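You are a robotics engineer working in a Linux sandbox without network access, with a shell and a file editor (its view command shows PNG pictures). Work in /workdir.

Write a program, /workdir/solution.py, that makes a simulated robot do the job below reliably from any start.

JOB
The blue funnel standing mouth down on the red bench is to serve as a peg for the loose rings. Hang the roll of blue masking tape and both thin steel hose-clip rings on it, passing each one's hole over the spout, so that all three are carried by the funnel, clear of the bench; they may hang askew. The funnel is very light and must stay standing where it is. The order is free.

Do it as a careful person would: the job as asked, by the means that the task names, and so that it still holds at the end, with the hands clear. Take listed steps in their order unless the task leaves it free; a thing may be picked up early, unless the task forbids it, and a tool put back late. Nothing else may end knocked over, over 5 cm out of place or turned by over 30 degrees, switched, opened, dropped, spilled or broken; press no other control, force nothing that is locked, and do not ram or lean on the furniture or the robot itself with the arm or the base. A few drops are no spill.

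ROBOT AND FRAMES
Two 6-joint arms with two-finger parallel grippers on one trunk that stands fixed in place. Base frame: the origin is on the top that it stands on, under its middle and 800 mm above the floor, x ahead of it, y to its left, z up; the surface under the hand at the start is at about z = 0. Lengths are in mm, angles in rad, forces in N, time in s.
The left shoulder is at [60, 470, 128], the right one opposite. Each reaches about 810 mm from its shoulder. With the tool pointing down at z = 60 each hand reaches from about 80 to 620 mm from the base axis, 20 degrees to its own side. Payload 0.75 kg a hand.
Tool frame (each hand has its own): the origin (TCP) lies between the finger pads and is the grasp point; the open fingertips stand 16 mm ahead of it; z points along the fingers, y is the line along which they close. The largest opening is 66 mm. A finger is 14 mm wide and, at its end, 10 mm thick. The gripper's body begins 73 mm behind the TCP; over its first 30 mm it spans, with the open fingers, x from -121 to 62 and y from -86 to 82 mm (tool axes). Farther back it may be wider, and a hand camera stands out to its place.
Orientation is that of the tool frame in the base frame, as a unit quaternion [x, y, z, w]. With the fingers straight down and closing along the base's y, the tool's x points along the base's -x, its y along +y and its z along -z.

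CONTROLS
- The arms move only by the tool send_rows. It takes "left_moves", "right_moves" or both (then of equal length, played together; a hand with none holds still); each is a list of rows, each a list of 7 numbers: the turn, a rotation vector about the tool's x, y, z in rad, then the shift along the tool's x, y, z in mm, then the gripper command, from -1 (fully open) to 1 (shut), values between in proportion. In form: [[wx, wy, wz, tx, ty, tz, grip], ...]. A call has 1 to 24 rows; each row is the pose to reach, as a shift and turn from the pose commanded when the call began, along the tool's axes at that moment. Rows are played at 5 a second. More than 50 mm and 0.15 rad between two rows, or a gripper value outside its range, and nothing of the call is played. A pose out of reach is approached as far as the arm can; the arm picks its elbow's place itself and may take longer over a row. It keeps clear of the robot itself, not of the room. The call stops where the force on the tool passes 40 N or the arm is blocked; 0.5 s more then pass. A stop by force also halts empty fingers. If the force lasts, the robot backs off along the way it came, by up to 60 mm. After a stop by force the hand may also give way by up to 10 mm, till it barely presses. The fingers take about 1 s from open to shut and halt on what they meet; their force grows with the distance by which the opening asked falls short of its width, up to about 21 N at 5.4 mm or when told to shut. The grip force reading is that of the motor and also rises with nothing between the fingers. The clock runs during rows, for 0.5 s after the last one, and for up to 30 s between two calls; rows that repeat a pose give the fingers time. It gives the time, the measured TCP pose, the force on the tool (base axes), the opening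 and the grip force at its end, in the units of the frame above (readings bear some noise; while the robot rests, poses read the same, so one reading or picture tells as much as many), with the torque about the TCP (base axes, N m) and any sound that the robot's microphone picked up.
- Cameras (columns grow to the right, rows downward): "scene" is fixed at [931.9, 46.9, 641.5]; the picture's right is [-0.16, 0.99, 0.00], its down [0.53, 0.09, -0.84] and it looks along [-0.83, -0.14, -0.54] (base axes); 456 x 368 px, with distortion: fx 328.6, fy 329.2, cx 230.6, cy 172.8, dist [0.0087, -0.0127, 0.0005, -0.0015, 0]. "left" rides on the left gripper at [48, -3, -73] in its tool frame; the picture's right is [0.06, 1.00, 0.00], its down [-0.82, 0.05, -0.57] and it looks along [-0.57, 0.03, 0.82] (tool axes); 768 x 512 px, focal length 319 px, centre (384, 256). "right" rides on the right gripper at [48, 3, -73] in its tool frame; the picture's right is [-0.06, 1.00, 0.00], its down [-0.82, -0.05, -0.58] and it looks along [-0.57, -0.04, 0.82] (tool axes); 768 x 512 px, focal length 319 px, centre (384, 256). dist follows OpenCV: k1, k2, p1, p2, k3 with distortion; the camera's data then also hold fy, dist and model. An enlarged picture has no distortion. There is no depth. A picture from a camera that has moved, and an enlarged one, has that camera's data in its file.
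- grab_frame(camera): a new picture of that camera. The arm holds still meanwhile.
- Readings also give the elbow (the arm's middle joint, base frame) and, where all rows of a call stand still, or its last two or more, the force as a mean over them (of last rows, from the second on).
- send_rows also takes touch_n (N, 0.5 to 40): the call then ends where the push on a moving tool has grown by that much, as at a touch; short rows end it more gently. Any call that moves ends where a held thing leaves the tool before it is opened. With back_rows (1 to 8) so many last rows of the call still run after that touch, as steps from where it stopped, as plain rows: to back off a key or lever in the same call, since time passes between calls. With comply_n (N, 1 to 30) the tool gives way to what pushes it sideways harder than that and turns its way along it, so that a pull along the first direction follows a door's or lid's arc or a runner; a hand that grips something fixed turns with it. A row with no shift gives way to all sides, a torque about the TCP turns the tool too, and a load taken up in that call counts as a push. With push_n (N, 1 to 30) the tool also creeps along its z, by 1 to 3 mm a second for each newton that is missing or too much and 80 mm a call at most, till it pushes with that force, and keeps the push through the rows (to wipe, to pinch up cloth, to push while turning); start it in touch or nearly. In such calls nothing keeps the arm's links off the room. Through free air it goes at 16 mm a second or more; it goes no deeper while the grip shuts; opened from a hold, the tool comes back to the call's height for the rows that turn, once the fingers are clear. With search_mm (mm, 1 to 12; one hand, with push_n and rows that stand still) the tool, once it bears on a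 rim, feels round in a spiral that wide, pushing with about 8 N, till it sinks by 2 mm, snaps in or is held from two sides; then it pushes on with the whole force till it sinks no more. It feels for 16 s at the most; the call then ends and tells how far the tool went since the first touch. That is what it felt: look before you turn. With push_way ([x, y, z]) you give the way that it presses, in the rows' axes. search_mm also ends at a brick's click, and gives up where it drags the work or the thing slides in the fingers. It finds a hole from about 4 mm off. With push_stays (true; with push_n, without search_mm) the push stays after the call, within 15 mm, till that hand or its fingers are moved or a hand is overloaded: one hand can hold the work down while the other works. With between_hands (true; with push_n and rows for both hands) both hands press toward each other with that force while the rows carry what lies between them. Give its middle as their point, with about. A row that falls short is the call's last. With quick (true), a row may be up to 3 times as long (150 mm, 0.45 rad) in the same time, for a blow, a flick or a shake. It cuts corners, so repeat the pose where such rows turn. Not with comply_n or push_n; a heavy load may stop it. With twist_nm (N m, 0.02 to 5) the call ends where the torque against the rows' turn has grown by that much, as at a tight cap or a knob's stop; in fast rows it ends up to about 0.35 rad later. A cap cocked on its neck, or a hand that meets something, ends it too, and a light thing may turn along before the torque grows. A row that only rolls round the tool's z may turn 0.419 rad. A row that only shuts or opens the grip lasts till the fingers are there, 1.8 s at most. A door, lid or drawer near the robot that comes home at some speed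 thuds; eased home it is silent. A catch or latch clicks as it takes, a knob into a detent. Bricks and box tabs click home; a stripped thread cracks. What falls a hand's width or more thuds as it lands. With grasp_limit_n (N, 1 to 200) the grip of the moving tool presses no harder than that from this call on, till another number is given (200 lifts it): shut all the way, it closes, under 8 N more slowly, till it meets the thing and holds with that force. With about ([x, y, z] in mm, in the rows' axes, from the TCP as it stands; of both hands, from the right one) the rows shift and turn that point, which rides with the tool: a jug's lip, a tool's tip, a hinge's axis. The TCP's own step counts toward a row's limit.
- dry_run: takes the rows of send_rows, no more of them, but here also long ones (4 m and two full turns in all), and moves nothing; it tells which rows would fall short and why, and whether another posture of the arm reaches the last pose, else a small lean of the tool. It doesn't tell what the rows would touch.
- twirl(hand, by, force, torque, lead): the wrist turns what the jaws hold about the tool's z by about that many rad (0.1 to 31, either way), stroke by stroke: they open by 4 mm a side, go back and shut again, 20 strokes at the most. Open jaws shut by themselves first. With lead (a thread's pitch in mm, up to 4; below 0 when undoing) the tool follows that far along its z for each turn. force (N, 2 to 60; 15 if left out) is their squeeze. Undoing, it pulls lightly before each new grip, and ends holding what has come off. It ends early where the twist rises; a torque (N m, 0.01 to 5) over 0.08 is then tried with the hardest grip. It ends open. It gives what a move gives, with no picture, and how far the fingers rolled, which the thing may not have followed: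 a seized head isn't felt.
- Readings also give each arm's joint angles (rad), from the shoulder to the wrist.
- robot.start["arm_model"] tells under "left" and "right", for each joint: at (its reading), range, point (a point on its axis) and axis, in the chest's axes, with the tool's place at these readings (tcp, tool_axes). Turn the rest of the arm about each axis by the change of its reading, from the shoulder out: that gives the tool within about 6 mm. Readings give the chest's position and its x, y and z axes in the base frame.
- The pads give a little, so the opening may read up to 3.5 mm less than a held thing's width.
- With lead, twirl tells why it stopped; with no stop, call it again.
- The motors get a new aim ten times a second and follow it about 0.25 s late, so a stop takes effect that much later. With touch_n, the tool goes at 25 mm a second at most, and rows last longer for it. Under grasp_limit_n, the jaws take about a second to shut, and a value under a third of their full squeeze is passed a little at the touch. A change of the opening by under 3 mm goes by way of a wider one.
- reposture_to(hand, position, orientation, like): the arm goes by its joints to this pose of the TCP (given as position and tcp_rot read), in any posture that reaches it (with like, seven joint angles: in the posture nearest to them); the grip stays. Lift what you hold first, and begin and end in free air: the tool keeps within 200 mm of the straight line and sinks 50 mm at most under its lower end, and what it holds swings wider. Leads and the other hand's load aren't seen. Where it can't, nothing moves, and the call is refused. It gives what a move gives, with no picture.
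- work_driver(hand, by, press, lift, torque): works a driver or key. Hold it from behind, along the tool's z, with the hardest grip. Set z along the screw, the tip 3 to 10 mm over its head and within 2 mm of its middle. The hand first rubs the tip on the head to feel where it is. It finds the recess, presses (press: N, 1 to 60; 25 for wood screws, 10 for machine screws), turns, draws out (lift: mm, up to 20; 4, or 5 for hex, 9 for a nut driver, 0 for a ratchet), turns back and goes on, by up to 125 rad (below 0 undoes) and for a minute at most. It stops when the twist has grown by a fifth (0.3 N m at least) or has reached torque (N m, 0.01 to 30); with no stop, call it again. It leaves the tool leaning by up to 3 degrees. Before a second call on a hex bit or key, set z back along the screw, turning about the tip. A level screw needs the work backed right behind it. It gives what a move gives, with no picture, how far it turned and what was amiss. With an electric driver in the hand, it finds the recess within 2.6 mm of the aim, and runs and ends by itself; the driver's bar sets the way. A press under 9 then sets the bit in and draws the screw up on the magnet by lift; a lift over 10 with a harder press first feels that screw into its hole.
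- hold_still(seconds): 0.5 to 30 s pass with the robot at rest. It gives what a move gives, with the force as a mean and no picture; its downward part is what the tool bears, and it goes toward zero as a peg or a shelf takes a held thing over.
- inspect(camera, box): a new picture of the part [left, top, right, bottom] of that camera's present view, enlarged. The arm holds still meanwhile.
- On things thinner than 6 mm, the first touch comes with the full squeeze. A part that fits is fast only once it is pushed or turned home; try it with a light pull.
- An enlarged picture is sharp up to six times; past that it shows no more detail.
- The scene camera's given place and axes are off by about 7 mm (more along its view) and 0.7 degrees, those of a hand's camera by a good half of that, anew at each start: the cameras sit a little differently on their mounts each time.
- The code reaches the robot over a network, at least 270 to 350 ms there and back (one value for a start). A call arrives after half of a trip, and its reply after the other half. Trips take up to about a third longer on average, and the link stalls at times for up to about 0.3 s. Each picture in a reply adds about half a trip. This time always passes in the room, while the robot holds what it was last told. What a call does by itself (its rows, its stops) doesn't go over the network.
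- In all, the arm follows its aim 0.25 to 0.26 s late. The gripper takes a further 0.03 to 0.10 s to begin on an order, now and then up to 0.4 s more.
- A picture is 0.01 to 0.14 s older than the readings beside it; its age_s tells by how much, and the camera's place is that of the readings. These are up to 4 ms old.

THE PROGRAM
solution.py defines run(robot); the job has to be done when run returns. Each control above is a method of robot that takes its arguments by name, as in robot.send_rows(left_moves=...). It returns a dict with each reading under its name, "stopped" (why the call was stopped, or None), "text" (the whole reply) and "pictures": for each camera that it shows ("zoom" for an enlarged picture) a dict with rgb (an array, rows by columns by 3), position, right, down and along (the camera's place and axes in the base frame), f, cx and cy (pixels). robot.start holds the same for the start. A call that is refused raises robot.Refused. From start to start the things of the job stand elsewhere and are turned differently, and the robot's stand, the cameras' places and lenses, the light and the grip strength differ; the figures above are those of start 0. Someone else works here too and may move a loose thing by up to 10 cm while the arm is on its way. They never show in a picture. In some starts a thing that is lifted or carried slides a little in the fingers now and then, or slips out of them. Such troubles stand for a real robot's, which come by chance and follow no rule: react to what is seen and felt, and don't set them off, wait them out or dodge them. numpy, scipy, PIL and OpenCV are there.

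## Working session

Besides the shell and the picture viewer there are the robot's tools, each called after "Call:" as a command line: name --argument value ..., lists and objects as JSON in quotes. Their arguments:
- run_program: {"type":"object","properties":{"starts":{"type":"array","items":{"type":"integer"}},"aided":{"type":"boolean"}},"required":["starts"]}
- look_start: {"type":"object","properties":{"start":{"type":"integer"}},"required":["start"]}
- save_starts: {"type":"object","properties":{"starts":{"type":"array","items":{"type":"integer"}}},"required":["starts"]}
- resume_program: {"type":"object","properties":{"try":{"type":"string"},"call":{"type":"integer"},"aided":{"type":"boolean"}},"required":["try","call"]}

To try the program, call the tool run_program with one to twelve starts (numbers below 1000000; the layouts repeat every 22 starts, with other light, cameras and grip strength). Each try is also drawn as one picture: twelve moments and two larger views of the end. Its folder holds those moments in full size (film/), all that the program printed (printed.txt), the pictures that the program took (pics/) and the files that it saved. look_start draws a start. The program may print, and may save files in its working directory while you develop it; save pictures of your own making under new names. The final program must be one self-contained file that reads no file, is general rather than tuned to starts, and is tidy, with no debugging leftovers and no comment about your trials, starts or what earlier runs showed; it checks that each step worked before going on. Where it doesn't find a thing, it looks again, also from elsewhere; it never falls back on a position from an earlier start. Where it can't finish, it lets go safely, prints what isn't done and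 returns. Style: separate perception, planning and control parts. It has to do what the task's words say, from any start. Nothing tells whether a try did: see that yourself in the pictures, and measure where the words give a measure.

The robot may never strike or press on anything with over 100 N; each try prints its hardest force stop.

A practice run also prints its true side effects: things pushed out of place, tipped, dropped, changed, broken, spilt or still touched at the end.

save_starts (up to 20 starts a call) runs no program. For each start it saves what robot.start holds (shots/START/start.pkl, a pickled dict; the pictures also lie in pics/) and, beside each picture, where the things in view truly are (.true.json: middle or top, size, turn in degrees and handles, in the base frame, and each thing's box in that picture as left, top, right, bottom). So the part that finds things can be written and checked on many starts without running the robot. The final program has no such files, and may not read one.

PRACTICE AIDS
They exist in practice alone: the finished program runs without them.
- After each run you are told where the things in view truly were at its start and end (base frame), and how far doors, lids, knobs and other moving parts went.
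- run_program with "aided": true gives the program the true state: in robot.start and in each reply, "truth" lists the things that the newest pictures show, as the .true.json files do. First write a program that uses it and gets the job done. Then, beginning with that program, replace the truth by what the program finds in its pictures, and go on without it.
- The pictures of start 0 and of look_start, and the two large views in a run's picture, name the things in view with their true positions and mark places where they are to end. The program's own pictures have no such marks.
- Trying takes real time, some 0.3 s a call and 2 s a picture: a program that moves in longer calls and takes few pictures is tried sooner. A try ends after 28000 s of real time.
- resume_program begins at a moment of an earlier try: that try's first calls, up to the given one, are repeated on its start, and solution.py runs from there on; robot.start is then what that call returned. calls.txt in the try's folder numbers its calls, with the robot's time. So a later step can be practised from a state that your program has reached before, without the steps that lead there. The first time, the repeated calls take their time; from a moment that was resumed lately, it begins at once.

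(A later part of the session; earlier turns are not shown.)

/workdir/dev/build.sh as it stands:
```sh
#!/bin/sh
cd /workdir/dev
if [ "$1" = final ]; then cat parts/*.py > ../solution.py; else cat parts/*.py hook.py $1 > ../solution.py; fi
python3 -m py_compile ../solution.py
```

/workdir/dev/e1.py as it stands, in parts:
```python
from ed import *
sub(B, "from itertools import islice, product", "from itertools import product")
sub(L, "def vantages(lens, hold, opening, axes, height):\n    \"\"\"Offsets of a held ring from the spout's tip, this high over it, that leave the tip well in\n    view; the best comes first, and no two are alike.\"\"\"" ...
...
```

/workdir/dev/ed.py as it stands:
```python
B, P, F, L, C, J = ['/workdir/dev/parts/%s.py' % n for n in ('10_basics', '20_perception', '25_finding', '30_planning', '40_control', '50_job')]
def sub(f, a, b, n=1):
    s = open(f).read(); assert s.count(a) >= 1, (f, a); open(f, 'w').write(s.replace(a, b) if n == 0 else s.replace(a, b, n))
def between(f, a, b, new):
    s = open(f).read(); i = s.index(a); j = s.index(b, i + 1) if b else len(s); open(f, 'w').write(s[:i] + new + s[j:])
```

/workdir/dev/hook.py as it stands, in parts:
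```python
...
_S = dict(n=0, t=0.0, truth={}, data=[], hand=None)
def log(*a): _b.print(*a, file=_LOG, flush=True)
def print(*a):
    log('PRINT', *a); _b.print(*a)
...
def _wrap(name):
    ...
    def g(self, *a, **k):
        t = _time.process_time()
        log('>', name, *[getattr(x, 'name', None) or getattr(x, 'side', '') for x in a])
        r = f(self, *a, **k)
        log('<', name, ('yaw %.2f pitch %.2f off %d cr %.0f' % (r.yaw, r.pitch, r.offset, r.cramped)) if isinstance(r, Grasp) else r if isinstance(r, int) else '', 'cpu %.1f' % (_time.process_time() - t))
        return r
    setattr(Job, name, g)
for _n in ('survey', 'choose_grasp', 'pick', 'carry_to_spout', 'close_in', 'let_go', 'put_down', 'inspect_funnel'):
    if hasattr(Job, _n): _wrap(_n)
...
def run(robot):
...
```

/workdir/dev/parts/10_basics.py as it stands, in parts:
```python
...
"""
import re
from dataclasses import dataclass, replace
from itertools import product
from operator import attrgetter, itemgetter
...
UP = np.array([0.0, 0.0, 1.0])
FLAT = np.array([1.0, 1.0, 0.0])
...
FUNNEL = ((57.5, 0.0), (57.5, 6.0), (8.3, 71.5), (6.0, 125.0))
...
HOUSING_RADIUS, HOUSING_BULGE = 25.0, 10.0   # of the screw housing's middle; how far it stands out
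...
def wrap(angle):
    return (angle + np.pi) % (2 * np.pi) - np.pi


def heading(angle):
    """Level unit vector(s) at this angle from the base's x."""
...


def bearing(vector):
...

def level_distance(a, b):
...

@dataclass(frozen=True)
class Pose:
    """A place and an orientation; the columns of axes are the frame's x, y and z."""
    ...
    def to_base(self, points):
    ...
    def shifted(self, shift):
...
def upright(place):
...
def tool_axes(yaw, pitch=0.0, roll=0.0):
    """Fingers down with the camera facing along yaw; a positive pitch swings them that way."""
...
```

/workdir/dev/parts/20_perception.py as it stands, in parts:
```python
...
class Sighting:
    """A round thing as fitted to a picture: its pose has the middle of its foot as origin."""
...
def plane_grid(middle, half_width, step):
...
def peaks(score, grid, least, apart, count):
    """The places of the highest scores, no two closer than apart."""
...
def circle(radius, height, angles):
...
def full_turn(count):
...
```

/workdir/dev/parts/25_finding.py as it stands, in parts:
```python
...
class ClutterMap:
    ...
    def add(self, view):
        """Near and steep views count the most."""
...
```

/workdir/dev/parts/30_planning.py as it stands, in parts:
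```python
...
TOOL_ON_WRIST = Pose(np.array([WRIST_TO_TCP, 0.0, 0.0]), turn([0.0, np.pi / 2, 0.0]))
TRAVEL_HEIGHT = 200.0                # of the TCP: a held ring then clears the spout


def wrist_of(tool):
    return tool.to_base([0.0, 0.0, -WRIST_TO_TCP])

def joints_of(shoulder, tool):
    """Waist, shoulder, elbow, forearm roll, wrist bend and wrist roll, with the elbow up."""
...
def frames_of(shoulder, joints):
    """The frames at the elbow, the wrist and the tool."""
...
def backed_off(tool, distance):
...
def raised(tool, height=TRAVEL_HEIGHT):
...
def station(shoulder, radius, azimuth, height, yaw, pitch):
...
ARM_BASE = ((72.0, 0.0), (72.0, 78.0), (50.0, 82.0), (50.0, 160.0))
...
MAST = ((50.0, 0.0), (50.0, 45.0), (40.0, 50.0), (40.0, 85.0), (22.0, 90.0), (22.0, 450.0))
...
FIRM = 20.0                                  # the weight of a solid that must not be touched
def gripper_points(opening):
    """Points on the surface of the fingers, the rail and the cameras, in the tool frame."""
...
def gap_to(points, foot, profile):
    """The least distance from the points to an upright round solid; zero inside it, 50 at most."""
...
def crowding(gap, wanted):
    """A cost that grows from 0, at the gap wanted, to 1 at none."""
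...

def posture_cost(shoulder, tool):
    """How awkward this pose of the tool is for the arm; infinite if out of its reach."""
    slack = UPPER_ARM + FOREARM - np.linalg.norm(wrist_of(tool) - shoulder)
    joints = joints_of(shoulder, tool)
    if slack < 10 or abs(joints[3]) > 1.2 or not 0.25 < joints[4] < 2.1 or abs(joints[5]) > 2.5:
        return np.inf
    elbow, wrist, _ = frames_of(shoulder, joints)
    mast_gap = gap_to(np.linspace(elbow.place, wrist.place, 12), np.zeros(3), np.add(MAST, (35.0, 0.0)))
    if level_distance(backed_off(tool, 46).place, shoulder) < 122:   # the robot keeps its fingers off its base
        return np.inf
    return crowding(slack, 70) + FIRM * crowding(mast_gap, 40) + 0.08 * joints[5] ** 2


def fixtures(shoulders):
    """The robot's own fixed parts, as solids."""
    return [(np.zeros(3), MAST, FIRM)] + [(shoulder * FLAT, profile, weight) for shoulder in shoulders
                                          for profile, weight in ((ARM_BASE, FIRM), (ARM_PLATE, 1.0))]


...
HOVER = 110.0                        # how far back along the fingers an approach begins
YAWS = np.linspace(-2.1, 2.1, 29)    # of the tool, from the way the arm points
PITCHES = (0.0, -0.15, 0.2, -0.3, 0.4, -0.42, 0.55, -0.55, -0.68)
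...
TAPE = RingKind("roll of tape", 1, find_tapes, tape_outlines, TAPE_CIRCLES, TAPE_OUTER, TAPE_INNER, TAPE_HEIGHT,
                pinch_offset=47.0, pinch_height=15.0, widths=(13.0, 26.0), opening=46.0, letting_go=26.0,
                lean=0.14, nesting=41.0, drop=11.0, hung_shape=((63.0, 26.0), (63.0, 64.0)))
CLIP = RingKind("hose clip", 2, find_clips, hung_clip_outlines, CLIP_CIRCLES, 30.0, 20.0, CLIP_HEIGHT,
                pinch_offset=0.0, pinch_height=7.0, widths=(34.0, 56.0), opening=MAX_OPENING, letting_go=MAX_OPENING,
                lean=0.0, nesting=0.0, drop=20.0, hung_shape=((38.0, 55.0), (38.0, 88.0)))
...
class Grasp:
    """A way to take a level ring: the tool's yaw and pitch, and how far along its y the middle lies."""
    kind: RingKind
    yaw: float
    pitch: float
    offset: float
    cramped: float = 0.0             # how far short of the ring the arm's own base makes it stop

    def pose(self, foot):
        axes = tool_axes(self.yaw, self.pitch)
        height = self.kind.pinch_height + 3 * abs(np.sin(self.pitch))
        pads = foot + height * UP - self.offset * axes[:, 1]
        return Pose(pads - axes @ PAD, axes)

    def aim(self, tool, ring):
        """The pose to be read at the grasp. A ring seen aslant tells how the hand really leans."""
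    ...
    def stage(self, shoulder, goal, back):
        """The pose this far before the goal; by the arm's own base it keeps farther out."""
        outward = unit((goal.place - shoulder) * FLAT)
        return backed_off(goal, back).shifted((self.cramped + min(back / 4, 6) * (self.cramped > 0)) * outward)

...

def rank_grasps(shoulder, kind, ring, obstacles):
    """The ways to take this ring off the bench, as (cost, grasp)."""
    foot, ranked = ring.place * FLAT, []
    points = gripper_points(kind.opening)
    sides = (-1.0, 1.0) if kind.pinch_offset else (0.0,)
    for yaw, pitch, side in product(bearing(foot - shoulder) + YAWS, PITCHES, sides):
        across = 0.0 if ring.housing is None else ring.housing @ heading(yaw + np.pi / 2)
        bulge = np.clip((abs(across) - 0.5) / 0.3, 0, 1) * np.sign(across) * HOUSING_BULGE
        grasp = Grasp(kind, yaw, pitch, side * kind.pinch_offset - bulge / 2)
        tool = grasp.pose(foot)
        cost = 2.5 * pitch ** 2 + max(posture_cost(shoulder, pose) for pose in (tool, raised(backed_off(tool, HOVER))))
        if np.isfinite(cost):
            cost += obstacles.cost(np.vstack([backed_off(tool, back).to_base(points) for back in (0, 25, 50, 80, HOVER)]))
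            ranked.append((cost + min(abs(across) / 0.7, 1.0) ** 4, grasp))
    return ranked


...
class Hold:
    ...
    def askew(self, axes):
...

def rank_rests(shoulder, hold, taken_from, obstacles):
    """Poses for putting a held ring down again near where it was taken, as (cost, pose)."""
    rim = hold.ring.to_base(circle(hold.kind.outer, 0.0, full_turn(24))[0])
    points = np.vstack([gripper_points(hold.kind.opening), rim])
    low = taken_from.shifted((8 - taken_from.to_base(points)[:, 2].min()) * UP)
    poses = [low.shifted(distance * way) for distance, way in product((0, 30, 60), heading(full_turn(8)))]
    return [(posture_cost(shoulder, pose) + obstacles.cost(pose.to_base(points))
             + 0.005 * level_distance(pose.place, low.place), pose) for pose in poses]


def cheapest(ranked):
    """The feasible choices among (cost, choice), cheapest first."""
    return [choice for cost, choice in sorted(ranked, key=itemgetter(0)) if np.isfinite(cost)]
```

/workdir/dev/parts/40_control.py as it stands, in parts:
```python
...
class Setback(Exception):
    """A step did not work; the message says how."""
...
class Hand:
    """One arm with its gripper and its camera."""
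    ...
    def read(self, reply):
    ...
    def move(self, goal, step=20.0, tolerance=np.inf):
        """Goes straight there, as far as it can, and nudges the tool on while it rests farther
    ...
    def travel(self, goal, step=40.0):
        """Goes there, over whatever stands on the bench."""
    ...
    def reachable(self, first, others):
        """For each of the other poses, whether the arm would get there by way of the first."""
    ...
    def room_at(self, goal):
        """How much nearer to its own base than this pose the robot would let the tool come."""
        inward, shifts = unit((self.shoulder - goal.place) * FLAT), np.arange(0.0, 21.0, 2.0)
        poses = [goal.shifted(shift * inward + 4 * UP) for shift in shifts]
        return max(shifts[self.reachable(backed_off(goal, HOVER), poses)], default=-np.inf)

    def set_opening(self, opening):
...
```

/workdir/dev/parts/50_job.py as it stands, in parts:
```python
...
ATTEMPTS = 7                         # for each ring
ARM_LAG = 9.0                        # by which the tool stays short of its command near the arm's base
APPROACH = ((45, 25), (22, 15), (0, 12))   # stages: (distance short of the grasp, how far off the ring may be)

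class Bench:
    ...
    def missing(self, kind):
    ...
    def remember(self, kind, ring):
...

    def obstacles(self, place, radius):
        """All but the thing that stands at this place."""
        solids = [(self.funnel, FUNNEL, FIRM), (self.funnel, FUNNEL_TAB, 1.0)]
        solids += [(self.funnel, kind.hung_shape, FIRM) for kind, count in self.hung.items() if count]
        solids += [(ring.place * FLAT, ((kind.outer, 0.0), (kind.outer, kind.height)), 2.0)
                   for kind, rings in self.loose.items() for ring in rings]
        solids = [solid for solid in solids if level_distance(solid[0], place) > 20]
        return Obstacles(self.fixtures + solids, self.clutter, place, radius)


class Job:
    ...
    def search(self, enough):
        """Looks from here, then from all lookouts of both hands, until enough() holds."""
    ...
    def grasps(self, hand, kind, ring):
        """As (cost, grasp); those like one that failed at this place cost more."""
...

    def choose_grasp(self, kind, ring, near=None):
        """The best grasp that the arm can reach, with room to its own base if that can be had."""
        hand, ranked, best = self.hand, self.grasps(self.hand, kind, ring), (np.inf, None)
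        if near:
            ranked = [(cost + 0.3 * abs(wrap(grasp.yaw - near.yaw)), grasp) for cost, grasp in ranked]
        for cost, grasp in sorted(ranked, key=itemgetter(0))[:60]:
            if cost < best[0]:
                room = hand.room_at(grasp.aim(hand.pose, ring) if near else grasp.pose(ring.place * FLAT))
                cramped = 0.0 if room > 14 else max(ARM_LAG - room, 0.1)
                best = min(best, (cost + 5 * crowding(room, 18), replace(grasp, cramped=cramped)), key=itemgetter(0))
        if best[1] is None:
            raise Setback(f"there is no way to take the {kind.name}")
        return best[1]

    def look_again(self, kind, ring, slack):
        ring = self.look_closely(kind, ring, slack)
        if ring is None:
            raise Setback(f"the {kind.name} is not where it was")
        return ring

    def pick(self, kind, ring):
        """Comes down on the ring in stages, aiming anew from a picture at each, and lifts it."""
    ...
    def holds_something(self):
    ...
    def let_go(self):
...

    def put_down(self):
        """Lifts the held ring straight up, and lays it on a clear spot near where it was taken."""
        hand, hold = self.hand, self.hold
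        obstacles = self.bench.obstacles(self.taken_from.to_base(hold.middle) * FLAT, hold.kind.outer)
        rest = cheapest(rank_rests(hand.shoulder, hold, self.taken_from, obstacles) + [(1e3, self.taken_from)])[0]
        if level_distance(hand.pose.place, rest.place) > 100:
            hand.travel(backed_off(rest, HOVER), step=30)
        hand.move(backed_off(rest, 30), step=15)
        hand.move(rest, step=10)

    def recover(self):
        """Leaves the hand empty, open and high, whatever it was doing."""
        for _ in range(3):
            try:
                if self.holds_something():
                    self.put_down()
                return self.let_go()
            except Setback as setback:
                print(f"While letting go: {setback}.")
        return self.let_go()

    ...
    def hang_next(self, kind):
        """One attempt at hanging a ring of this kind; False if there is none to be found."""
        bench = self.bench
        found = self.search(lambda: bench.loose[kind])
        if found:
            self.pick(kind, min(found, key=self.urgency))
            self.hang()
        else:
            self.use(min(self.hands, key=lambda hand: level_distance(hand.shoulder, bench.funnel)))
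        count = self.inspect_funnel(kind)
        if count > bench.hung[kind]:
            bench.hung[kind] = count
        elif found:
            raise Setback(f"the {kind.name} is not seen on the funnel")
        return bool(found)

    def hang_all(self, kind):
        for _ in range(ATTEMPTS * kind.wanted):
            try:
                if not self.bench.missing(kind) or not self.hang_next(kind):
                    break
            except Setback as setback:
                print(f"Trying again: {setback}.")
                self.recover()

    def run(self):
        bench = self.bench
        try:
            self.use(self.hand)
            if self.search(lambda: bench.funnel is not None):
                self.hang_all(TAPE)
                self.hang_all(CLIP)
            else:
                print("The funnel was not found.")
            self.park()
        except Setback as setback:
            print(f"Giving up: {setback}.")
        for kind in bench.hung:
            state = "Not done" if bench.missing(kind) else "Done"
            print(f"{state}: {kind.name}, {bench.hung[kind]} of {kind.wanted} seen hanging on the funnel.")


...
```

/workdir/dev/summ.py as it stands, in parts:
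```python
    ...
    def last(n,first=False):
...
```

View /workdir/m0.png

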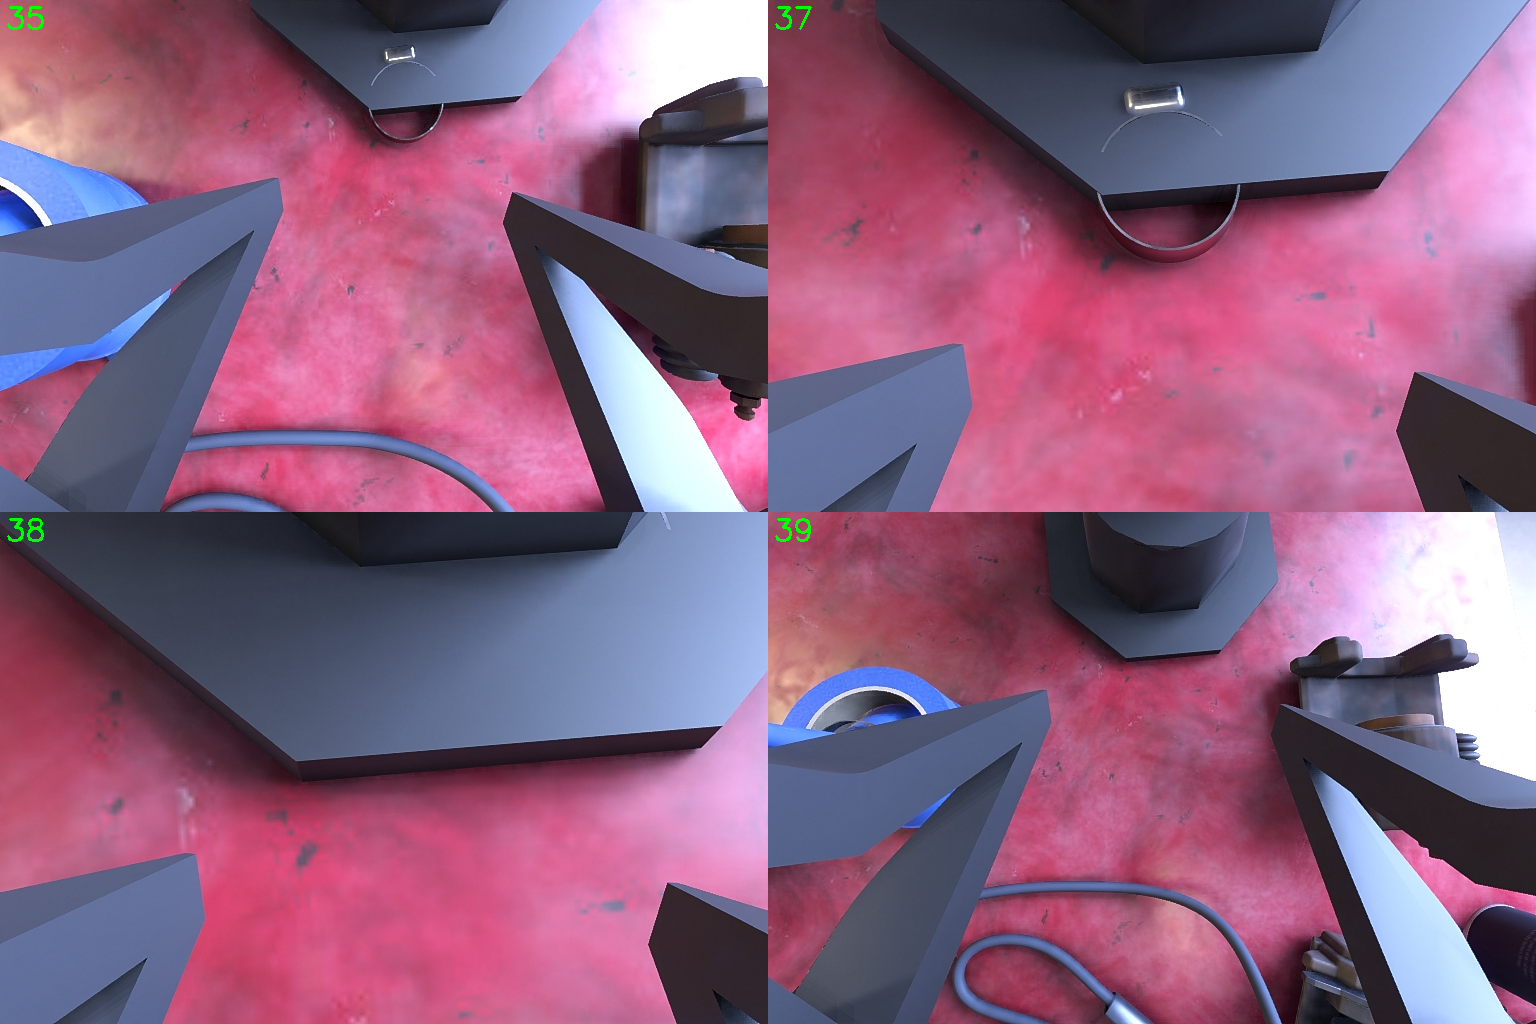

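```bash
cd /workdir/dev && cat parts/*.py > /tmp/lib_sol.py && cat > t20.py <<'EOF'
import sys; sys.path.insert(0,'/tmp')
from lib_sol import *
np.set_printoptions(precision=1,suppress=True,linewidth=200)
sh=np.array([60,470,128.]); shs=[sh,sh*[1,-1,1]]
for name,foot,fun in (('21',[59,379,0],[203,244,0]),('3',[107,345,0],[160,245,0]),('3true',[89,345,0],[147,245,0])):
    foot=np.array(foot,float); fun=np.array(fun,float)
    print(name, level_distance(foot,sh), 'bearing',bearing(foot-sh))
    pts=gripper_points(66)
    for pitch in (0,-0.15,-0.3,-0.42,-0.55,-0.68):
        for dy in (-0.3,0,0.3,0.6):
            g=Grasp(CLIP,bearing(foot-sh)+dy,pitch,0.0); t=g.pose(foot)
            P=np.vstack([backed_off(t,b).to_base(pts) for b in (0,25,50,80,HOVER)])
            print('  pitch %.2f dyaw %.1f posture %.2f %.2f knuckle %.0f'%(pitch,dy,posture_cost(sh,t),posture_cost(sh,raised(backed_off(t,HOVER))),level_distance(backed_off(t,46).place,sh)),'gaps base %.0f funnel %.0f tape %.0f clip %.0f'%(gap_to(P,sh*FLAT,ARM_BASE),gap_to(P,fun,FUNNEL),gap_to(P,fun,TAPE.hung_shape),gap_to(P,fun,CLIP.hung_shape)))
EOF
python3 t20.py; ls ../runs | tail -12
```

```text
21 91.00549433962765 bearing -1.5817848954776303
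  pitch 0.00 dyaw -0.3 posture inf inf knuckle 93 gaps base 0 funnel 50 tape 50 clip 50
  pitch 0.00 dyaw 0.0 posture inf inf knuckle 94 gaps base 1 funnel 50 tape 50 clip 50
  pitch 0.00 dyaw 0.3 posture inf inf knuckle 93 gaps base 0 funnel 50 tape 50 clip 50
  pitch 0.00 dyaw 0.6 posture inf inf knuckle 93 gaps base 0 funnel 50 tape 50 clip 41
  pitch -0.15 dyaw -0.3 posture inf inf knuckle 102 gaps base 0 funnel 50 tape 42 clip 50
  pitch -0.15 dyaw 0.0 posture inf inf knuckle 102 gaps base 0 funnel 50 tape 44 clip 50
  pitch -0.15 dyaw 0.3 posture inf inf knuckle 102 gaps base 0 funnel 50 tape 35 clip 44
  pitch -0.15 dyaw 0.6 posture inf inf knuckle 100 gaps base 0 funnel 46 tape 30 clip 20
  pitch -0.30 dyaw -0.3 posture inf 0.00 knuckle 110 gaps base 8 funnel 50 tape 36 clip 50
  pitch -0.30 dyaw 0.0 posture inf 0.00 knuckle 110 gaps base 12 funnel 50 tape 33 clip 50
  pitch -0.30 dyaw 0.3 posture inf 0.00 knuckle 110 gaps base 8 funnel 50 tape 17 clip 39
  pitch -0.30 dyaw 0.6 posture inf 0.01 knuckle 107 gaps base 0 funnel 27 tape 8 clip 5
  pitch -0.42 dyaw -0.3 posture inf 0.00 knuckle 116 gaps base 7 funnel 50 tape 33 clip 50
  pitch -0.42 dyaw 0.0 posture inf 0.00 knuckle 117 gaps base 17 funnel 50 tape 25 clip 42
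  pitch -0.42 dyaw 0.3 posture inf 0.00 knuckle 116 gaps base 7 funnel 44 tape 14 clip 38
  pitch -0.42 dyaw 0.6 posture inf 0.00 knuckle 113 gaps base 1 funnel 15 tape 0 clip 0
  pitch -0.55 dyaw -0.3 posture inf 0.00 knuckle 122 gaps base 7 funnel 50 tape 32 clip 50
  pitch -0.55 dyaw 0.0 posture 0.00 0.00 knuckle 123 gaps base 17 funnel 50 tape 19 clip 33
  pitch -0.55 dyaw 0.3 posture inf 0.00 knuckle 122 gaps base 7 funnel 32 tape 13 clip 33
  pitch -0.55 dyaw 0.6 posture inf 0.00 knuckle 119 gaps base 0 funnel 2 tape 0 clip 0
  pitch -0.68 dyaw -0.3 posture 0.00 0.00 knuckle 128 gaps base 7 funnel 50 tape 31 clip 50
  pitch -0.68 dyaw 0.0 posture 0.00 0.00 knuckle 129 gaps base 17 funnel 43 tape 8 clip 26
  pitch -0.68 dyaw 0.3 posture 0.00 0.00 knuckle 128 gaps base 7 funnel 19 tape 10 clip 18
  pitch -0.68 dyaw 0.6 posture 0.00 0.00 knuckle 124 gaps base 1 funnel 1 tape 0 clip 0
3 133.5440002396214 bearing -1.2111492325594162
  pitch 0.00 dyaw -0.3 posture 0.01 0.01 knuckle 136 gaps base 19 funnel 17 tape 15 clip 25
  pitch 0.00 dyaw 0.0 posture 0.00 0.00 knuckle 136 gaps base 19 funnel 0 tape 25 clip 25
  pitch 0.00 dyaw 0.3 posture 0.01 0.01 knuckle 136 gaps base 19 funnel 0 tape 23 clip 25
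  pitch 0.00 dyaw 0.6 posture 0.03 0.03 knuckle 136 gaps base 13 funnel 21 tape 12 clip 23
  pitch -0.15 dyaw -0.3 posture 0.00 0.00 knuckle 144 gaps base 31 funnel 17 tape 7 clip 7
  pitch -0.15 dyaw 0.0 posture 0.00 0.00 knuckle 145 gaps base 32 funnel 0 tape 14 clip 6
  pitch -0.15 dyaw 0.3 posture 0.00 0.00 knuckle 144 gaps base 31 funnel 0 tape 13 clip 6
  pitch -0.15 dyaw 0.6 posture 0.01 0.02 knuckle 143 gaps base 24 funnel 21 tape 5 clip 8
  pitch -0.30 dyaw -0.3 posture 0.00 0.00 knuckle 152 gaps base 45 funnel 16 tape 1 clip 0
  pitch -0.30 dyaw 0.0 posture 0.00 0.00 knuckle 153 gaps base 46 funnel 1 tape 3 clip 0
  pitch -0.30 dyaw 0.3 posture 0.00 0.00 knuckle 152 gaps base 45 funnel 1 tape 3 clip 0
  pitch -0.30 dyaw 0.6 posture 0.01 0.01 knuckle 150 gaps base 35 funnel 16 tape 0 clip 0
  pitch -0.42 dyaw -0.3 posture 0.00 0.00 knuckle 158 gaps base 48 funnel 6 tape 0 clip 0
  pitch -0.42 dyaw 0.0 posture 0.00 0.00 knuckle 159 gaps base 50 funnel 1 tape 0 clip 0
  pitch -0.42 dyaw 0.3 posture 0.00 0.00 knuckle 158 gaps base 48 funnel 1 tape 0 clip 0
  pitch -0.42 dyaw 0.6 posture 0.01 0.01 knuckle 155 gaps base 38 funnel 3 tape 0 clip 0
  pitch -0.55 dyaw -0.3 posture 0.00 0.00 knuckle 164 gaps base 47 funnel 1 tape 0 clip 0
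  pitch -0.55 dyaw 0.0 posture 0.00 0.00 knuckle 165 gaps base 50 funnel 1 tape 0 clip 0
  pitch -0.55 dyaw 0.3 posture 0.00 0.00 knuckle 164 gaps base 47 funnel 1 tape 0 clip 0
  pitch -0.55 dyaw 0.6 posture 0.00 0.01 knuckle 161 gaps base 37 funnel 1 tape 0 clip 0
  pitch -0.68 dyaw -0.3 posture 0.00 0.00 knuckle 170 gaps base 47 funnel 1 tape 0 clip 0
  pitch -0.68 dyaw 0.0 posture 0.00 0.00 knuckle 171 gaps base 50 funnel 0 tape 0 clip 0
  pitch -0.68 dyaw 0.3 posture 0.00 0.00 knuckle 170 gaps base 47 funnel 0 tape 0 clip 0
  pitch -0.68 dyaw 0.6 posture 0.00 0.00 knuckle 166 gaps base 37 funnel 1 tape 0 clip 0
3true 128.3199127181748 bearing -1.342829254973389
  pitch 0.00 dyaw -0.3 posture 0.01 0.01 knuckle 131 gaps base 19 funnel 33 tape 7 clip 18
  pitch 0.00 dyaw 0.0 posture 0.00 0.00 knuckle 131 gaps base 19 funnel 3 tape 21 clip 25
  pitch 0.00 dyaw 0.3 posture 0.01 0.01 knuckle 131 gaps base 19 funnel 3 tape 31 clip 25
  pitch 0.00 dyaw 0.6 posture 0.03 0.03 knuckle 130 gaps base 8 funnel 4 tape 21 clip 25
  pitch -0.15 dyaw -0.3 posture 0.00 0.00 knuckle 139 gaps base 29 funnel 31 tape 1 clip 5
  pitch -0.15 dyaw 0.0 posture 0.00 0.00 knuckle 139 gaps base 30 funnel 3 tape 11 clip 6
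  pitch -0.15 dyaw 0.3 posture 0.00 0.00 knuckle 139 gaps base 29 funnel 2 tape 21 clip 6
  pitch -0.15 dyaw 0.6 posture 0.01 0.02 knuckle 138 gaps base 20 funnel 3 tape 11 clip 6
  pitch -0.30 dyaw -0.3 posture 0.00 0.00 knuckle 147 gaps base 42 funnel 11 tape 0 clip 0
  pitch -0.30 dyaw 0.0 posture 0.00 0.00 knuckle 148 gaps base 43 funnel 3 tape 3 clip 0
  pitch -0.30 dyaw 0.3 posture 0.00 0.00 knuckle 147 gaps base 42 funnel 1 tape 8 clip 0
  pitch -0.30 dyaw 0.6 posture 0.01 0.01 knuckle 145 gaps base 31 funnel 3 tape 3 clip 0
  pitch -0.42 dyaw -0.3 posture 0.00 0.00 knuckle 153 gaps base 43 funnel 2 tape 0 clip 0
  pitch -0.42 dyaw 0.0 posture 0.00 0.00 knuckle 154 gaps base 50 funnel 3 tape 0 clip 0
  pitch -0.42 dyaw 0.3 posture 0.00 0.00 knuckle 153 gaps base 43 funnel 1 tape 0 clip 0
  pitch -0.42 dyaw 0.6 posture 0.01 0.01 knuckle 150 gaps base 33 funnel 4 tape 0 clip 0
  pitch -0.55 dyaw -0.3 posture 0.00 0.00 knuckle 159 gaps base 42 funnel 1 tape 0 clip 0
  pitch -0.55 dyaw 0.0 posture 0.00 0.00 knuckle 160 gaps base 50 funnel 0 tape 0 clip 0
  pitch -0.55 dyaw 0.3 posture 0.00 0.00 knuckle 159 gaps base 42 funnel 1 tape 0 clip 0
  pitch -0.55 dyaw 0.6 posture 0.00 0.01 knuckle 156 gaps base 32 funnel 0 tape 0 clip 0
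  pitch -0.68 dyaw -0.3 posture 0.00 0.00 knuckle 165 gaps base 42 funnel 0 tape 0 clip 0
  pitch -0.68 dyaw 0.0 posture 0.00 0.00 knuckle 166 gaps base 50 funnel 0 tape 0 clip 0
  pitch -0.68 dyaw 0.3 posture 0.00 0.00 knuckle 165 gaps base 42 funnel 0 tape 0 clip 0
  pitch -0.68 dyaw 0.6 posture 0.00 0.00 knuckle 161 gaps base 32 funnel 0 tape 0 clip 0
019_start21
020_start2
020_start21
020_start3
020_start6
020_start8
020_start9
021_start21
022_start10
022_start2
022_start21
022_start3
```

```bash
cd /workdir/dev && cat > x_guard.py <<'EOF'

def _exp(robot):
    hand = Hand(robot, 'left'); sh = hand.shoulder
    hand.travel(station(sh, 260, 1.3, 240, 0, 0))
    out = {}
    for opening in (66, 50):
        hand.set_opening(opening)
        for dyaw in (0, 0.15, 0.3, 0.45, 0.6, 0.9, 1.2, 1.57, 2.1, 2.9, -0.3, -0.9) if opening == 66 else (0, 0.3, 0.6):
            res = []
            for pitch in (-0.68, -0.42, -0.15, 0.0, 0.4, 0.8):
                az = -1.3
                def pose(r): return Grasp(CLIP, az + dyaw, pitch, 0.0).pose(sh * FLAT + r * heading(az))
                best = np.nan
                radii = np.arange(250, 70, -10.0)
                for _ in range(2):
                    try: ok = hand.reachable(backed_off(pose(260), HOVER), [pose(r) for r in radii])
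                    except Setback as e: log(e); break
                    if not any(ok): break
                    best = radii[ok].min(); radii = best - np.arange(0, 10, 1.5)
                res.append(best)
            log('GUARD', opening, dyaw, np.array(res))
_run = _exp
EOF
./build.sh x_guard.py
```

```text
(no output)
```

Call:
run_program --starts '[21]' --aided true

```text
start 21: the program crashed; ended at 80 s after 173 calls; force stops 0; side effects: none; picture: runs/023_start21/film.png
truly, at the start (base frame, mm): masking tape middle [271.0, 427.0, 13.0], turned -164.0 degrees; funnel middle [206.0, 249.0, 63.0], turned 33.0 degrees; hose clip middle [24.0, 163.0, 6.0], turned 140.0 degrees; hose clip middle [60.0, 370.0, 6.0], turned -73.0 degrees; pink shop rag middle [404.0, -405.0, 14.0]; wire brush middle [305.0, -515.0, 20.0], turned -86.0 degrees; parts scale tare button middle [489.0, -555.0, 19.0], slid to -0.0 (shut 0.0, open 2.0); grease brush middle [410.0, -610.0, 5.0], turned -82.0 degrees; parts scale middle [575.0, -500.0, 9.0], turned -90.0 degrees; vernier gauge middle [207.0, -501.0, 3.0], turned -87.0 degrees; vernier slider middle [213.0, -455.0, 4.0], slid to 30.0 (shut 0.0, open 150.0); measuring jug middle [605.0, -325.0, 73.0], turned -20.0 degrees; C-clamp screw middle [278.0, -277.0, 13.0], turned to 0.0 degrees (shut 0.0, open 16920.0); tin of brake grease middle [515.0, -230.0, 15.0], turned -80.0 degrees; black worn brake pad middle [195.0, -280.0, 5.0], turned -97.0 degrees; C-clamp foot middle [274.0, -171.0, 13.0], slid to 0.0 (shut 0.0, open 118.0)
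truly, at the end (base frame, mm): masking tape middle [271.0, 427.0, 13.0], turned -164.0 degrees; funnel middle [206.0, 249.0, 63.0], turned 33.0 degrees; hose clip middle [24.0, 163.0, 6.0], turned 140.0 degrees; hose clip middle [60.0, 370.0, 6.0], turned -73.0 degrees; pink shop rag middle [404.0, -405.0, 14.0]; wire brush middle [305.0, -515.0, 20.0], turned -86.0 degrees; parts scale tare button middle [489.0, -555.0, 19.0], slid to -0.0 (shut 0.0, open 2.0); grease brush middle [410.0, -610.0, 5.0], turned -82.0 degrees; parts scale middle [575.0, -500.0, 9.0], turned -90.0 degrees; vernier gauge middle [207.0, -501.0, 3.0], turned -87.0 degrees; vernier slider middle [213.0, -455.0, 4.0], slid to 30.0 (shut 0.0, open 150.0); old rusty brake caliper left sleeve middle [293.0, 118.0, 35.0], slid to 0.0 (shut 0.0, open 58.0); measuring jug middle [605.0, -325.0, 73.0], turned -20.0 degrees; old rusty brake caliper piston middle [273.0, 66.0, 37.0], slid to 8.4 (shut 0.0, open 16.0); old rusty brake caliper middle [274.0, 66.0, 36.0], turned -83.0 degrees; C-clamp screw middle [278.0, -277.0, 13.0], turned to 0.0 degrees (shut 0.0, open 16920.0)
truly, parts that move: parts scale tare button slides from 0 (shut) to 2 (open) mm: -0 at the start, -0 to -0 on the way, -0 at the end; vernier slider slides from 0 (shut) to 150 (open) mm: 30 at the start, 30 to 30 on the way, 30 at the end; C-clamp screw turns from 0 (shut) to 16920 (open) degrees: 0 at the start, 0 to 0 on the way, 0 at the end; C-clamp foot slides from 0 (shut) to 118 (open) mm: 0 at the start, 0 to 0 on the way, 0 at the end; old rusty brake caliper left sleeve slides from 0 (shut) to 58 (open) mm: 0 at the start, 0 to 0 on the way, 0 at the end; old rusty brake caliper piston slides from 0 (shut) to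 16 (open) mm: 8.4 at the start, 8.4 to 8.4 on the way, 8.4 at the end
Traceback (most recent call last):
  File "solution.py", line 1640, in run
    log('END t', _S.get('time'), 'mount', _S['hand'].mount_error)
                                          ^^^^^^^^^^^^^^^^^^^^^^
AttributeError: 'NoneType' object has no attribute 'mount_error'
```

```bash
cd /workdir/dev && grep -h "GUARD\|Trace\|refused" ../runs/023_start21/log.txt | cut -c1-200
```

```text
GUARD 66 0 [ 91.  101.  118.5 127.  191.    nan]
GUARD 66 0.15 [ 97.  107.  122.5 131.  190.    nan]
GUARD 66 0.3 [102.5 114.  131.  140.  190.    nan]
GUARD 66 0.45 [111.  122.5 140.  150.  187.  231. ]
GUARD 66 0.6 [121.  132.5 147.  155.5 192.5 230. ]
GUARD 66 0.9 [138.5 147.  158.5 164.  192.5 228.5]
GUARD 66 1.2 [152.5 157.  161.  165.5 195.5 210. ]
GUARD 66 1.57 [182.5 178.5 167.  172.5 184.  177. ]
GUARD 66 2.1 [214.  198.5 181.  167.  154.  145.5]
GUARD 66 2.9 [  nan   nan 192.5 167.  117.    nan]
GUARD 66 -0.3 [101.  112.5 130.  138.5 192.5 230. ]
GUARD 66 -0.9 [  nan 145.5 155.5 161.  190.  227. ]
GUARD 50 0 [ 91.  101.  118.5 127.  191.    nan]
GUARD 50 0.3 [102.5 114.  131.  140.  190.    nan]
GUARD 50 0.6 [118.5 130.  144.  151.  192.5 230. ]
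```

```bash
cd /workdir/dev && cat > e2.py <<'EOF'
from ed import *
sub(L, """TRAVEL_HEIGHT = 200.0                # of the TCP: a held ring then clears the spout
""", """TRAVEL_HEIGHT = 200.0                # of the TCP: a held ring then clears the spout
KNUCKLES = np.array([[0.0, -40.0, -46.0], [0.0, 40.0, -46.0]])   # in the tool frame
KEEP_OUT = 132.0                     # the robot keeps the knuckles' command this far from the waist's axis
ARM_LAG = 9.0                        # by which the tool stays short of its command there
""")
sub(L, '''def posture_cost(shoulder, tool):''', '''def base_room(shoulder, tool):
    """About how much nearer to the arm's own base the robot would let the tool come."""
    return min(level_distance(knuckle, shoulder) for knuckle in tool.to_base(KNUCKLES)) - KEEP_OUT


def posture_cost(shoulder, tool):''')
between(L, "    joints = joints_of(shoulder, tool)\n    if slack < 10", "def fixtures", '''    joints, room = joints_of(shoulder, tool), base_room(shoulder, tool)
    if slack < 10 or abs(joints[3]) > 1.2 or not 0.25 < joints[4] < 2.1 or abs(joints[5]) > 2.5:
        return np.inf
    elbow, wrist, _ = frames_of(shoulder, joints)
    if room < -12 or level_distance(wrist.place, shoulder) < 110:
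        return np.inf
    mast_gap = gap_to(np.linspace(elbow.place, wrist.place, 12), np.zeros(3), np.add(MAST, (35.0, 0.0)))
    return crowding(slack, 70) + 5 * crowding(room, 18) + FIRM * crowding(mast_gap, 40) + 0.08 * joints[5] ** 2


''')
sub(L, "    cramped: float = 0.0             # how far short of the ring the arm's own base makes it stop", "    room: float = np.inf             # how much nearer to the arm's base the tool could be commanded")
sub(L, "        return backed_off(goal, back).shifted((self.cramped + min(back / 4, 6) * (self.cramped > 0)) * outward)",
       "        return backed_off(goal, back).shifted(max(ARM_LAG + min(back / 4, 6) - self.room, 0) * outward)")
between(L, "def rank_rests(", "def cheapest", '''def clear_spots(shoulder, kind, near, obstacles):
    """Places on the bench, the nearer the better, from which a ring would be easy to take again."""
    spots = plane_grid(near, 264, 12.0).reshape(-1, 3)

    def distances(point):
        return np.linalg.norm((spots - point) * FLAT, axis=1)

    gaps = [distances(foot) - profile[0][0] - kind.outer for foot, profile, _ in obstacles.solids]
    costs = (0.002 * distances(near) + crowding(520 - distances(shoulder), 150) + 2 * crowding(np.min(gaps, 0), 90)
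             + 6 * crowding(obstacles.clutter_gaps(spots) - kind.outer, 40))
    return peaks(-costs, spots, -np.inf, 40, 5)


def rank_rests(shoulder, hold, near, obstacles):
    """Poses for laying a held ring on a clear spot, as (cost, pose)."""
    rim = hold.ring.to_base(circle(hold.kind.outer, 0.0, full_turn(24))[0])
    points, ranked = np.vstack([gripper_points(hold.kind.opening), rim]), []
    for rank, spot in enumerate(clear_spots(shoulder, hold.kind, near, obstacles)):
        for yaw, pitch in product(bearing(spot - shoulder) + YAWS[::2], PITCHES):
            axes = tool_axes(yaw, pitch)
            tool = Pose(spot - axes @ hold.middle * FLAT + (8 - min(points @ axes[2])) * UP, axes)
            ranked.append((0.3 * rank + 8 * hold.askew(axes) ** 2 + approach_cost(shoulder, tool, points, obstacles), tool))
    return ranked


''')
between(L, "def rank_grasps(", "@dataclass(frozen=True)\nclass Hold", '''def approach_cost(shoulder, tool, points, obstacles):
    """The cost of bringing the tool, with these points on it, down to this pose along its fingers."""
    cost = max(posture_cost(shoulder, pose) for pose in (tool, raised(backed_off(tool, HOVER))))
    if np.isfinite(cost):
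        cost += obstacles.cost(np.vstack([backed_off(tool, back).to_base(points) for back in (0, 25, 50, 80, HOVER)]))
    return cost


def rank_grasps(shoulder, kind, ring, obstacles):
    """The ways to take this ring off the bench, as (cost, grasp)."""
    foot, ranked = ring.place * FLAT, []
    points = gripper_points(kind.opening)
    sides = (-1.0, 1.0) if kind.pinch_offset else (0.0,)
    for yaw, pitch, side in product(bearing(foot - shoulder) + YAWS, PITCHES, sides):
        across = 0.0 if ring.housing is None else ring.housing @ heading(yaw + np.pi / 2)
        bulge = np.clip((abs(across) - 0.5) / 0.3, 0, 1) * np.sign(across) * HOUSING_BULGE
        grasp = Grasp(kind, yaw, pitch, side * kind.pinch_offset - bulge / 2)
        cost = 2.5 * pitch ** 2 + min(abs(across) / 0.7, 1.0) ** 4
        ranked.append((cost + approach_cost(shoulder, grasp.pose(foot), points, obstacles), grasp))
    return ranked


''')
sub(C, "np.arange(0.0, 21.0, 2.0)", "np.arange(-10.0, 17.0, 2.0)")
sub(J, "ARM_LAG = 9.0                        # by which the tool stays short of its command near the arm's base\n", "")
sub(J, '''    def obstacles(self, place, radius):''', '''    def foreseen(self):
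        """The bench as it will be with the tape and a clip on the funnel."""
        later = copy(self)
        later.loose, later.hung = {TAPE: [], CLIP: self.loose[CLIP]}, {TAPE: 1, CLIP: 1}
        return later

    def obstacles(self, place, radius):''')
sub(B, "import re\n", "import re\nfrom copy import copy\n")
between(J, "    def choose_grasp(", "    def look_again", '''    def choose_grasp(self, kind, ring, near=None):
        """The best grasp that the arm can reach; once at the ring, preferably one near the last."""
        hand, ranked = self.hand, self.grasps(self.hand, kind, ring)
        if near:
            ranked = [(cost + 0.3 * abs(wrap(grasp.yaw - near.yaw)), grasp) for cost, grasp in ranked]
        for grasp in cheapest(ranked)[:30]:
            room = hand.room_at(grasp.aim(hand.pose, ring) if near else grasp.pose(ring.place * FLAT))
            if np.isfinite(room):
                return replace(grasp, room=room)
        raise Setback(f"there is no way to take the {kind.name}")

''')
between(J, "    def put_down(", "    def recover", '''    def put_down(self):
        """Lays the held ring on a clear spot, and lets it go."""
        hand, hold = self.hand, self.hold
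        near = self.taken_from.to_base(hold.middle) * FLAT
        ranked = rank_rests(hand.shoulder, hold, near, self.bench.obstacles(near, hold.kind.outer))
        rest = cheapest(ranked + [(1e3, self.taken_from)])[0]
        hand.travel(backed_off(rest, HOVER), step=30)
        hand.move(backed_off(rest, 30), step=15)
        hand.move(rest, step=10)
        self.bench.remember(hold.kind, Sighting(upright(rest.to_base(hold.middle) * FLAT), 0.5))
        self.let_go()

''')
sub(J, '''                if self.holds_something():
                    self.put_down()
                return self.let_go()
''', '''                return self.put_down() if self.holds_something() else self.let_go()
''')
between(J, "    def hang_all(", "    def run(self)", '''    def hemmed_in(self, ring):
        """Whether this clip would be much harder to take with the other rings on the funnel."""
        now, later = (min(cost for hand in self.hands for cost, _ in
                          rank_grasps(hand.shoulder, CLIP, ring, bench.obstacles(ring.place * FLAT, CLIP.outer)))
                      for bench in (self.bench, self.bench.foreseen()))
        return later > now + 3

    def free_next(self):
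        """One attempt at moving a hemmed-in clip to a clear spot; False if there is none."""
        loose = self.bench.loose
        self.search(lambda: len(loose[CLIP]) >= CLIP.wanted)
        ring = next(filter(self.hemmed_in, loose[CLIP]), None)
        if ring:
            self.pick(CLIP, ring)
            self.put_down()
        return ring is not None

    def repeat(self, attempt, times):
        """Makes the attempt again and again, till it tells that there is nothing left for it."""
        for _ in range(times):
            try:
                if not attempt():
                    break
            except Setback as setback:
                print(f"Trying again: {setback}.")
                self.recover()

''')
sub(J, '''                self.hang_all(TAPE)
                self.hang_all(CLIP)
''', '''                self.repeat(self.free_next, ATTEMPTS)
                for kind in (TAPE, CLIP):
                    self.repeat(partial(self.hang_next, kind), ATTEMPTS * kind.wanted)
''')
sub(B, "from itertools import product", "from functools import partial\nfrom itertools import product")
sub(J, '''        """One attempt at hanging a ring of this kind; False if there is none to be found."""
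        bench = self.bench
''', '''        """One attempt at hanging a ring of this kind; False if none is missing or to be found."""
        bench = self.bench
        if not bench.missing(kind):
            return False
''')
s=open('hook.py').read()
s=s.replace("('yaw %.2f pitch %.2f off %d cr %.0f' % (r.yaw, r.pitch, r.offset, r.cramped))","('yaw %.2f pitch %.2f off %d room %.0f' % (r.yaw, r.pitch, r.offset, r.room))")
s=s.replace("'put_down', 'inspect_funnel')","'put_down', 'inspect_funnel', 'hemmed_in')").replace("_S['hand'].mount_error)","_S['hand'] and _S['hand'].mount_error)")
open('hook.py','w').write(s)
EOF
python3 e2.py && ./build.sh && cat t8.py | head -40
```

```text
from show import *
D=load(sys.argv[1]); n=int(sys.argv[2]); P=np.array(eval(sys.argv[3]),float); kind=globals()[sys.argv[4]] if len(sys.argv)>4 else CLIP
sh=np.array([60,470.,128]); cm=ClutterMap(); ims=[]
for i,d in enumerate(D[:n+1]):
    if d['cam']['f']<330 and d['w']>60: cm.add(view_of(d))
for k in range(3):
    im=np.dstack([(255*(1-cm.covered[k]/cm.weight[k])).astype(np.uint8)]*3).copy()
    c=np.round((P-cm.grid[0,0])[:2]/4).astype(int); im=cv2.resize(im[c[1]-40:c[1]+40,c[0]-40:c[0]+40],None,fx=4,fy=4,interpolation=0)
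    cv2.circle(im,(162,162),int(kind.outer),(255,0,0),2); ims.append(im[::-1].copy())
ob=Obstacles(fixtures([sh,sh*[1,-1,1]]),cm,P*FLAT,kind.outer)
for s_ in (sh,sh*[1,-1,1]):
    r=sorted(rank_grasps(s_,kind,Sighting(upright(P),1),ob),key=itemgetter(0))
    print(' '.join('(%.2f %.1f):%.1f'%(g.yaw,g.pitch,c) for c,g in r[:14]))
mont(ims,cols=len(ims),w=320,h=320)
```

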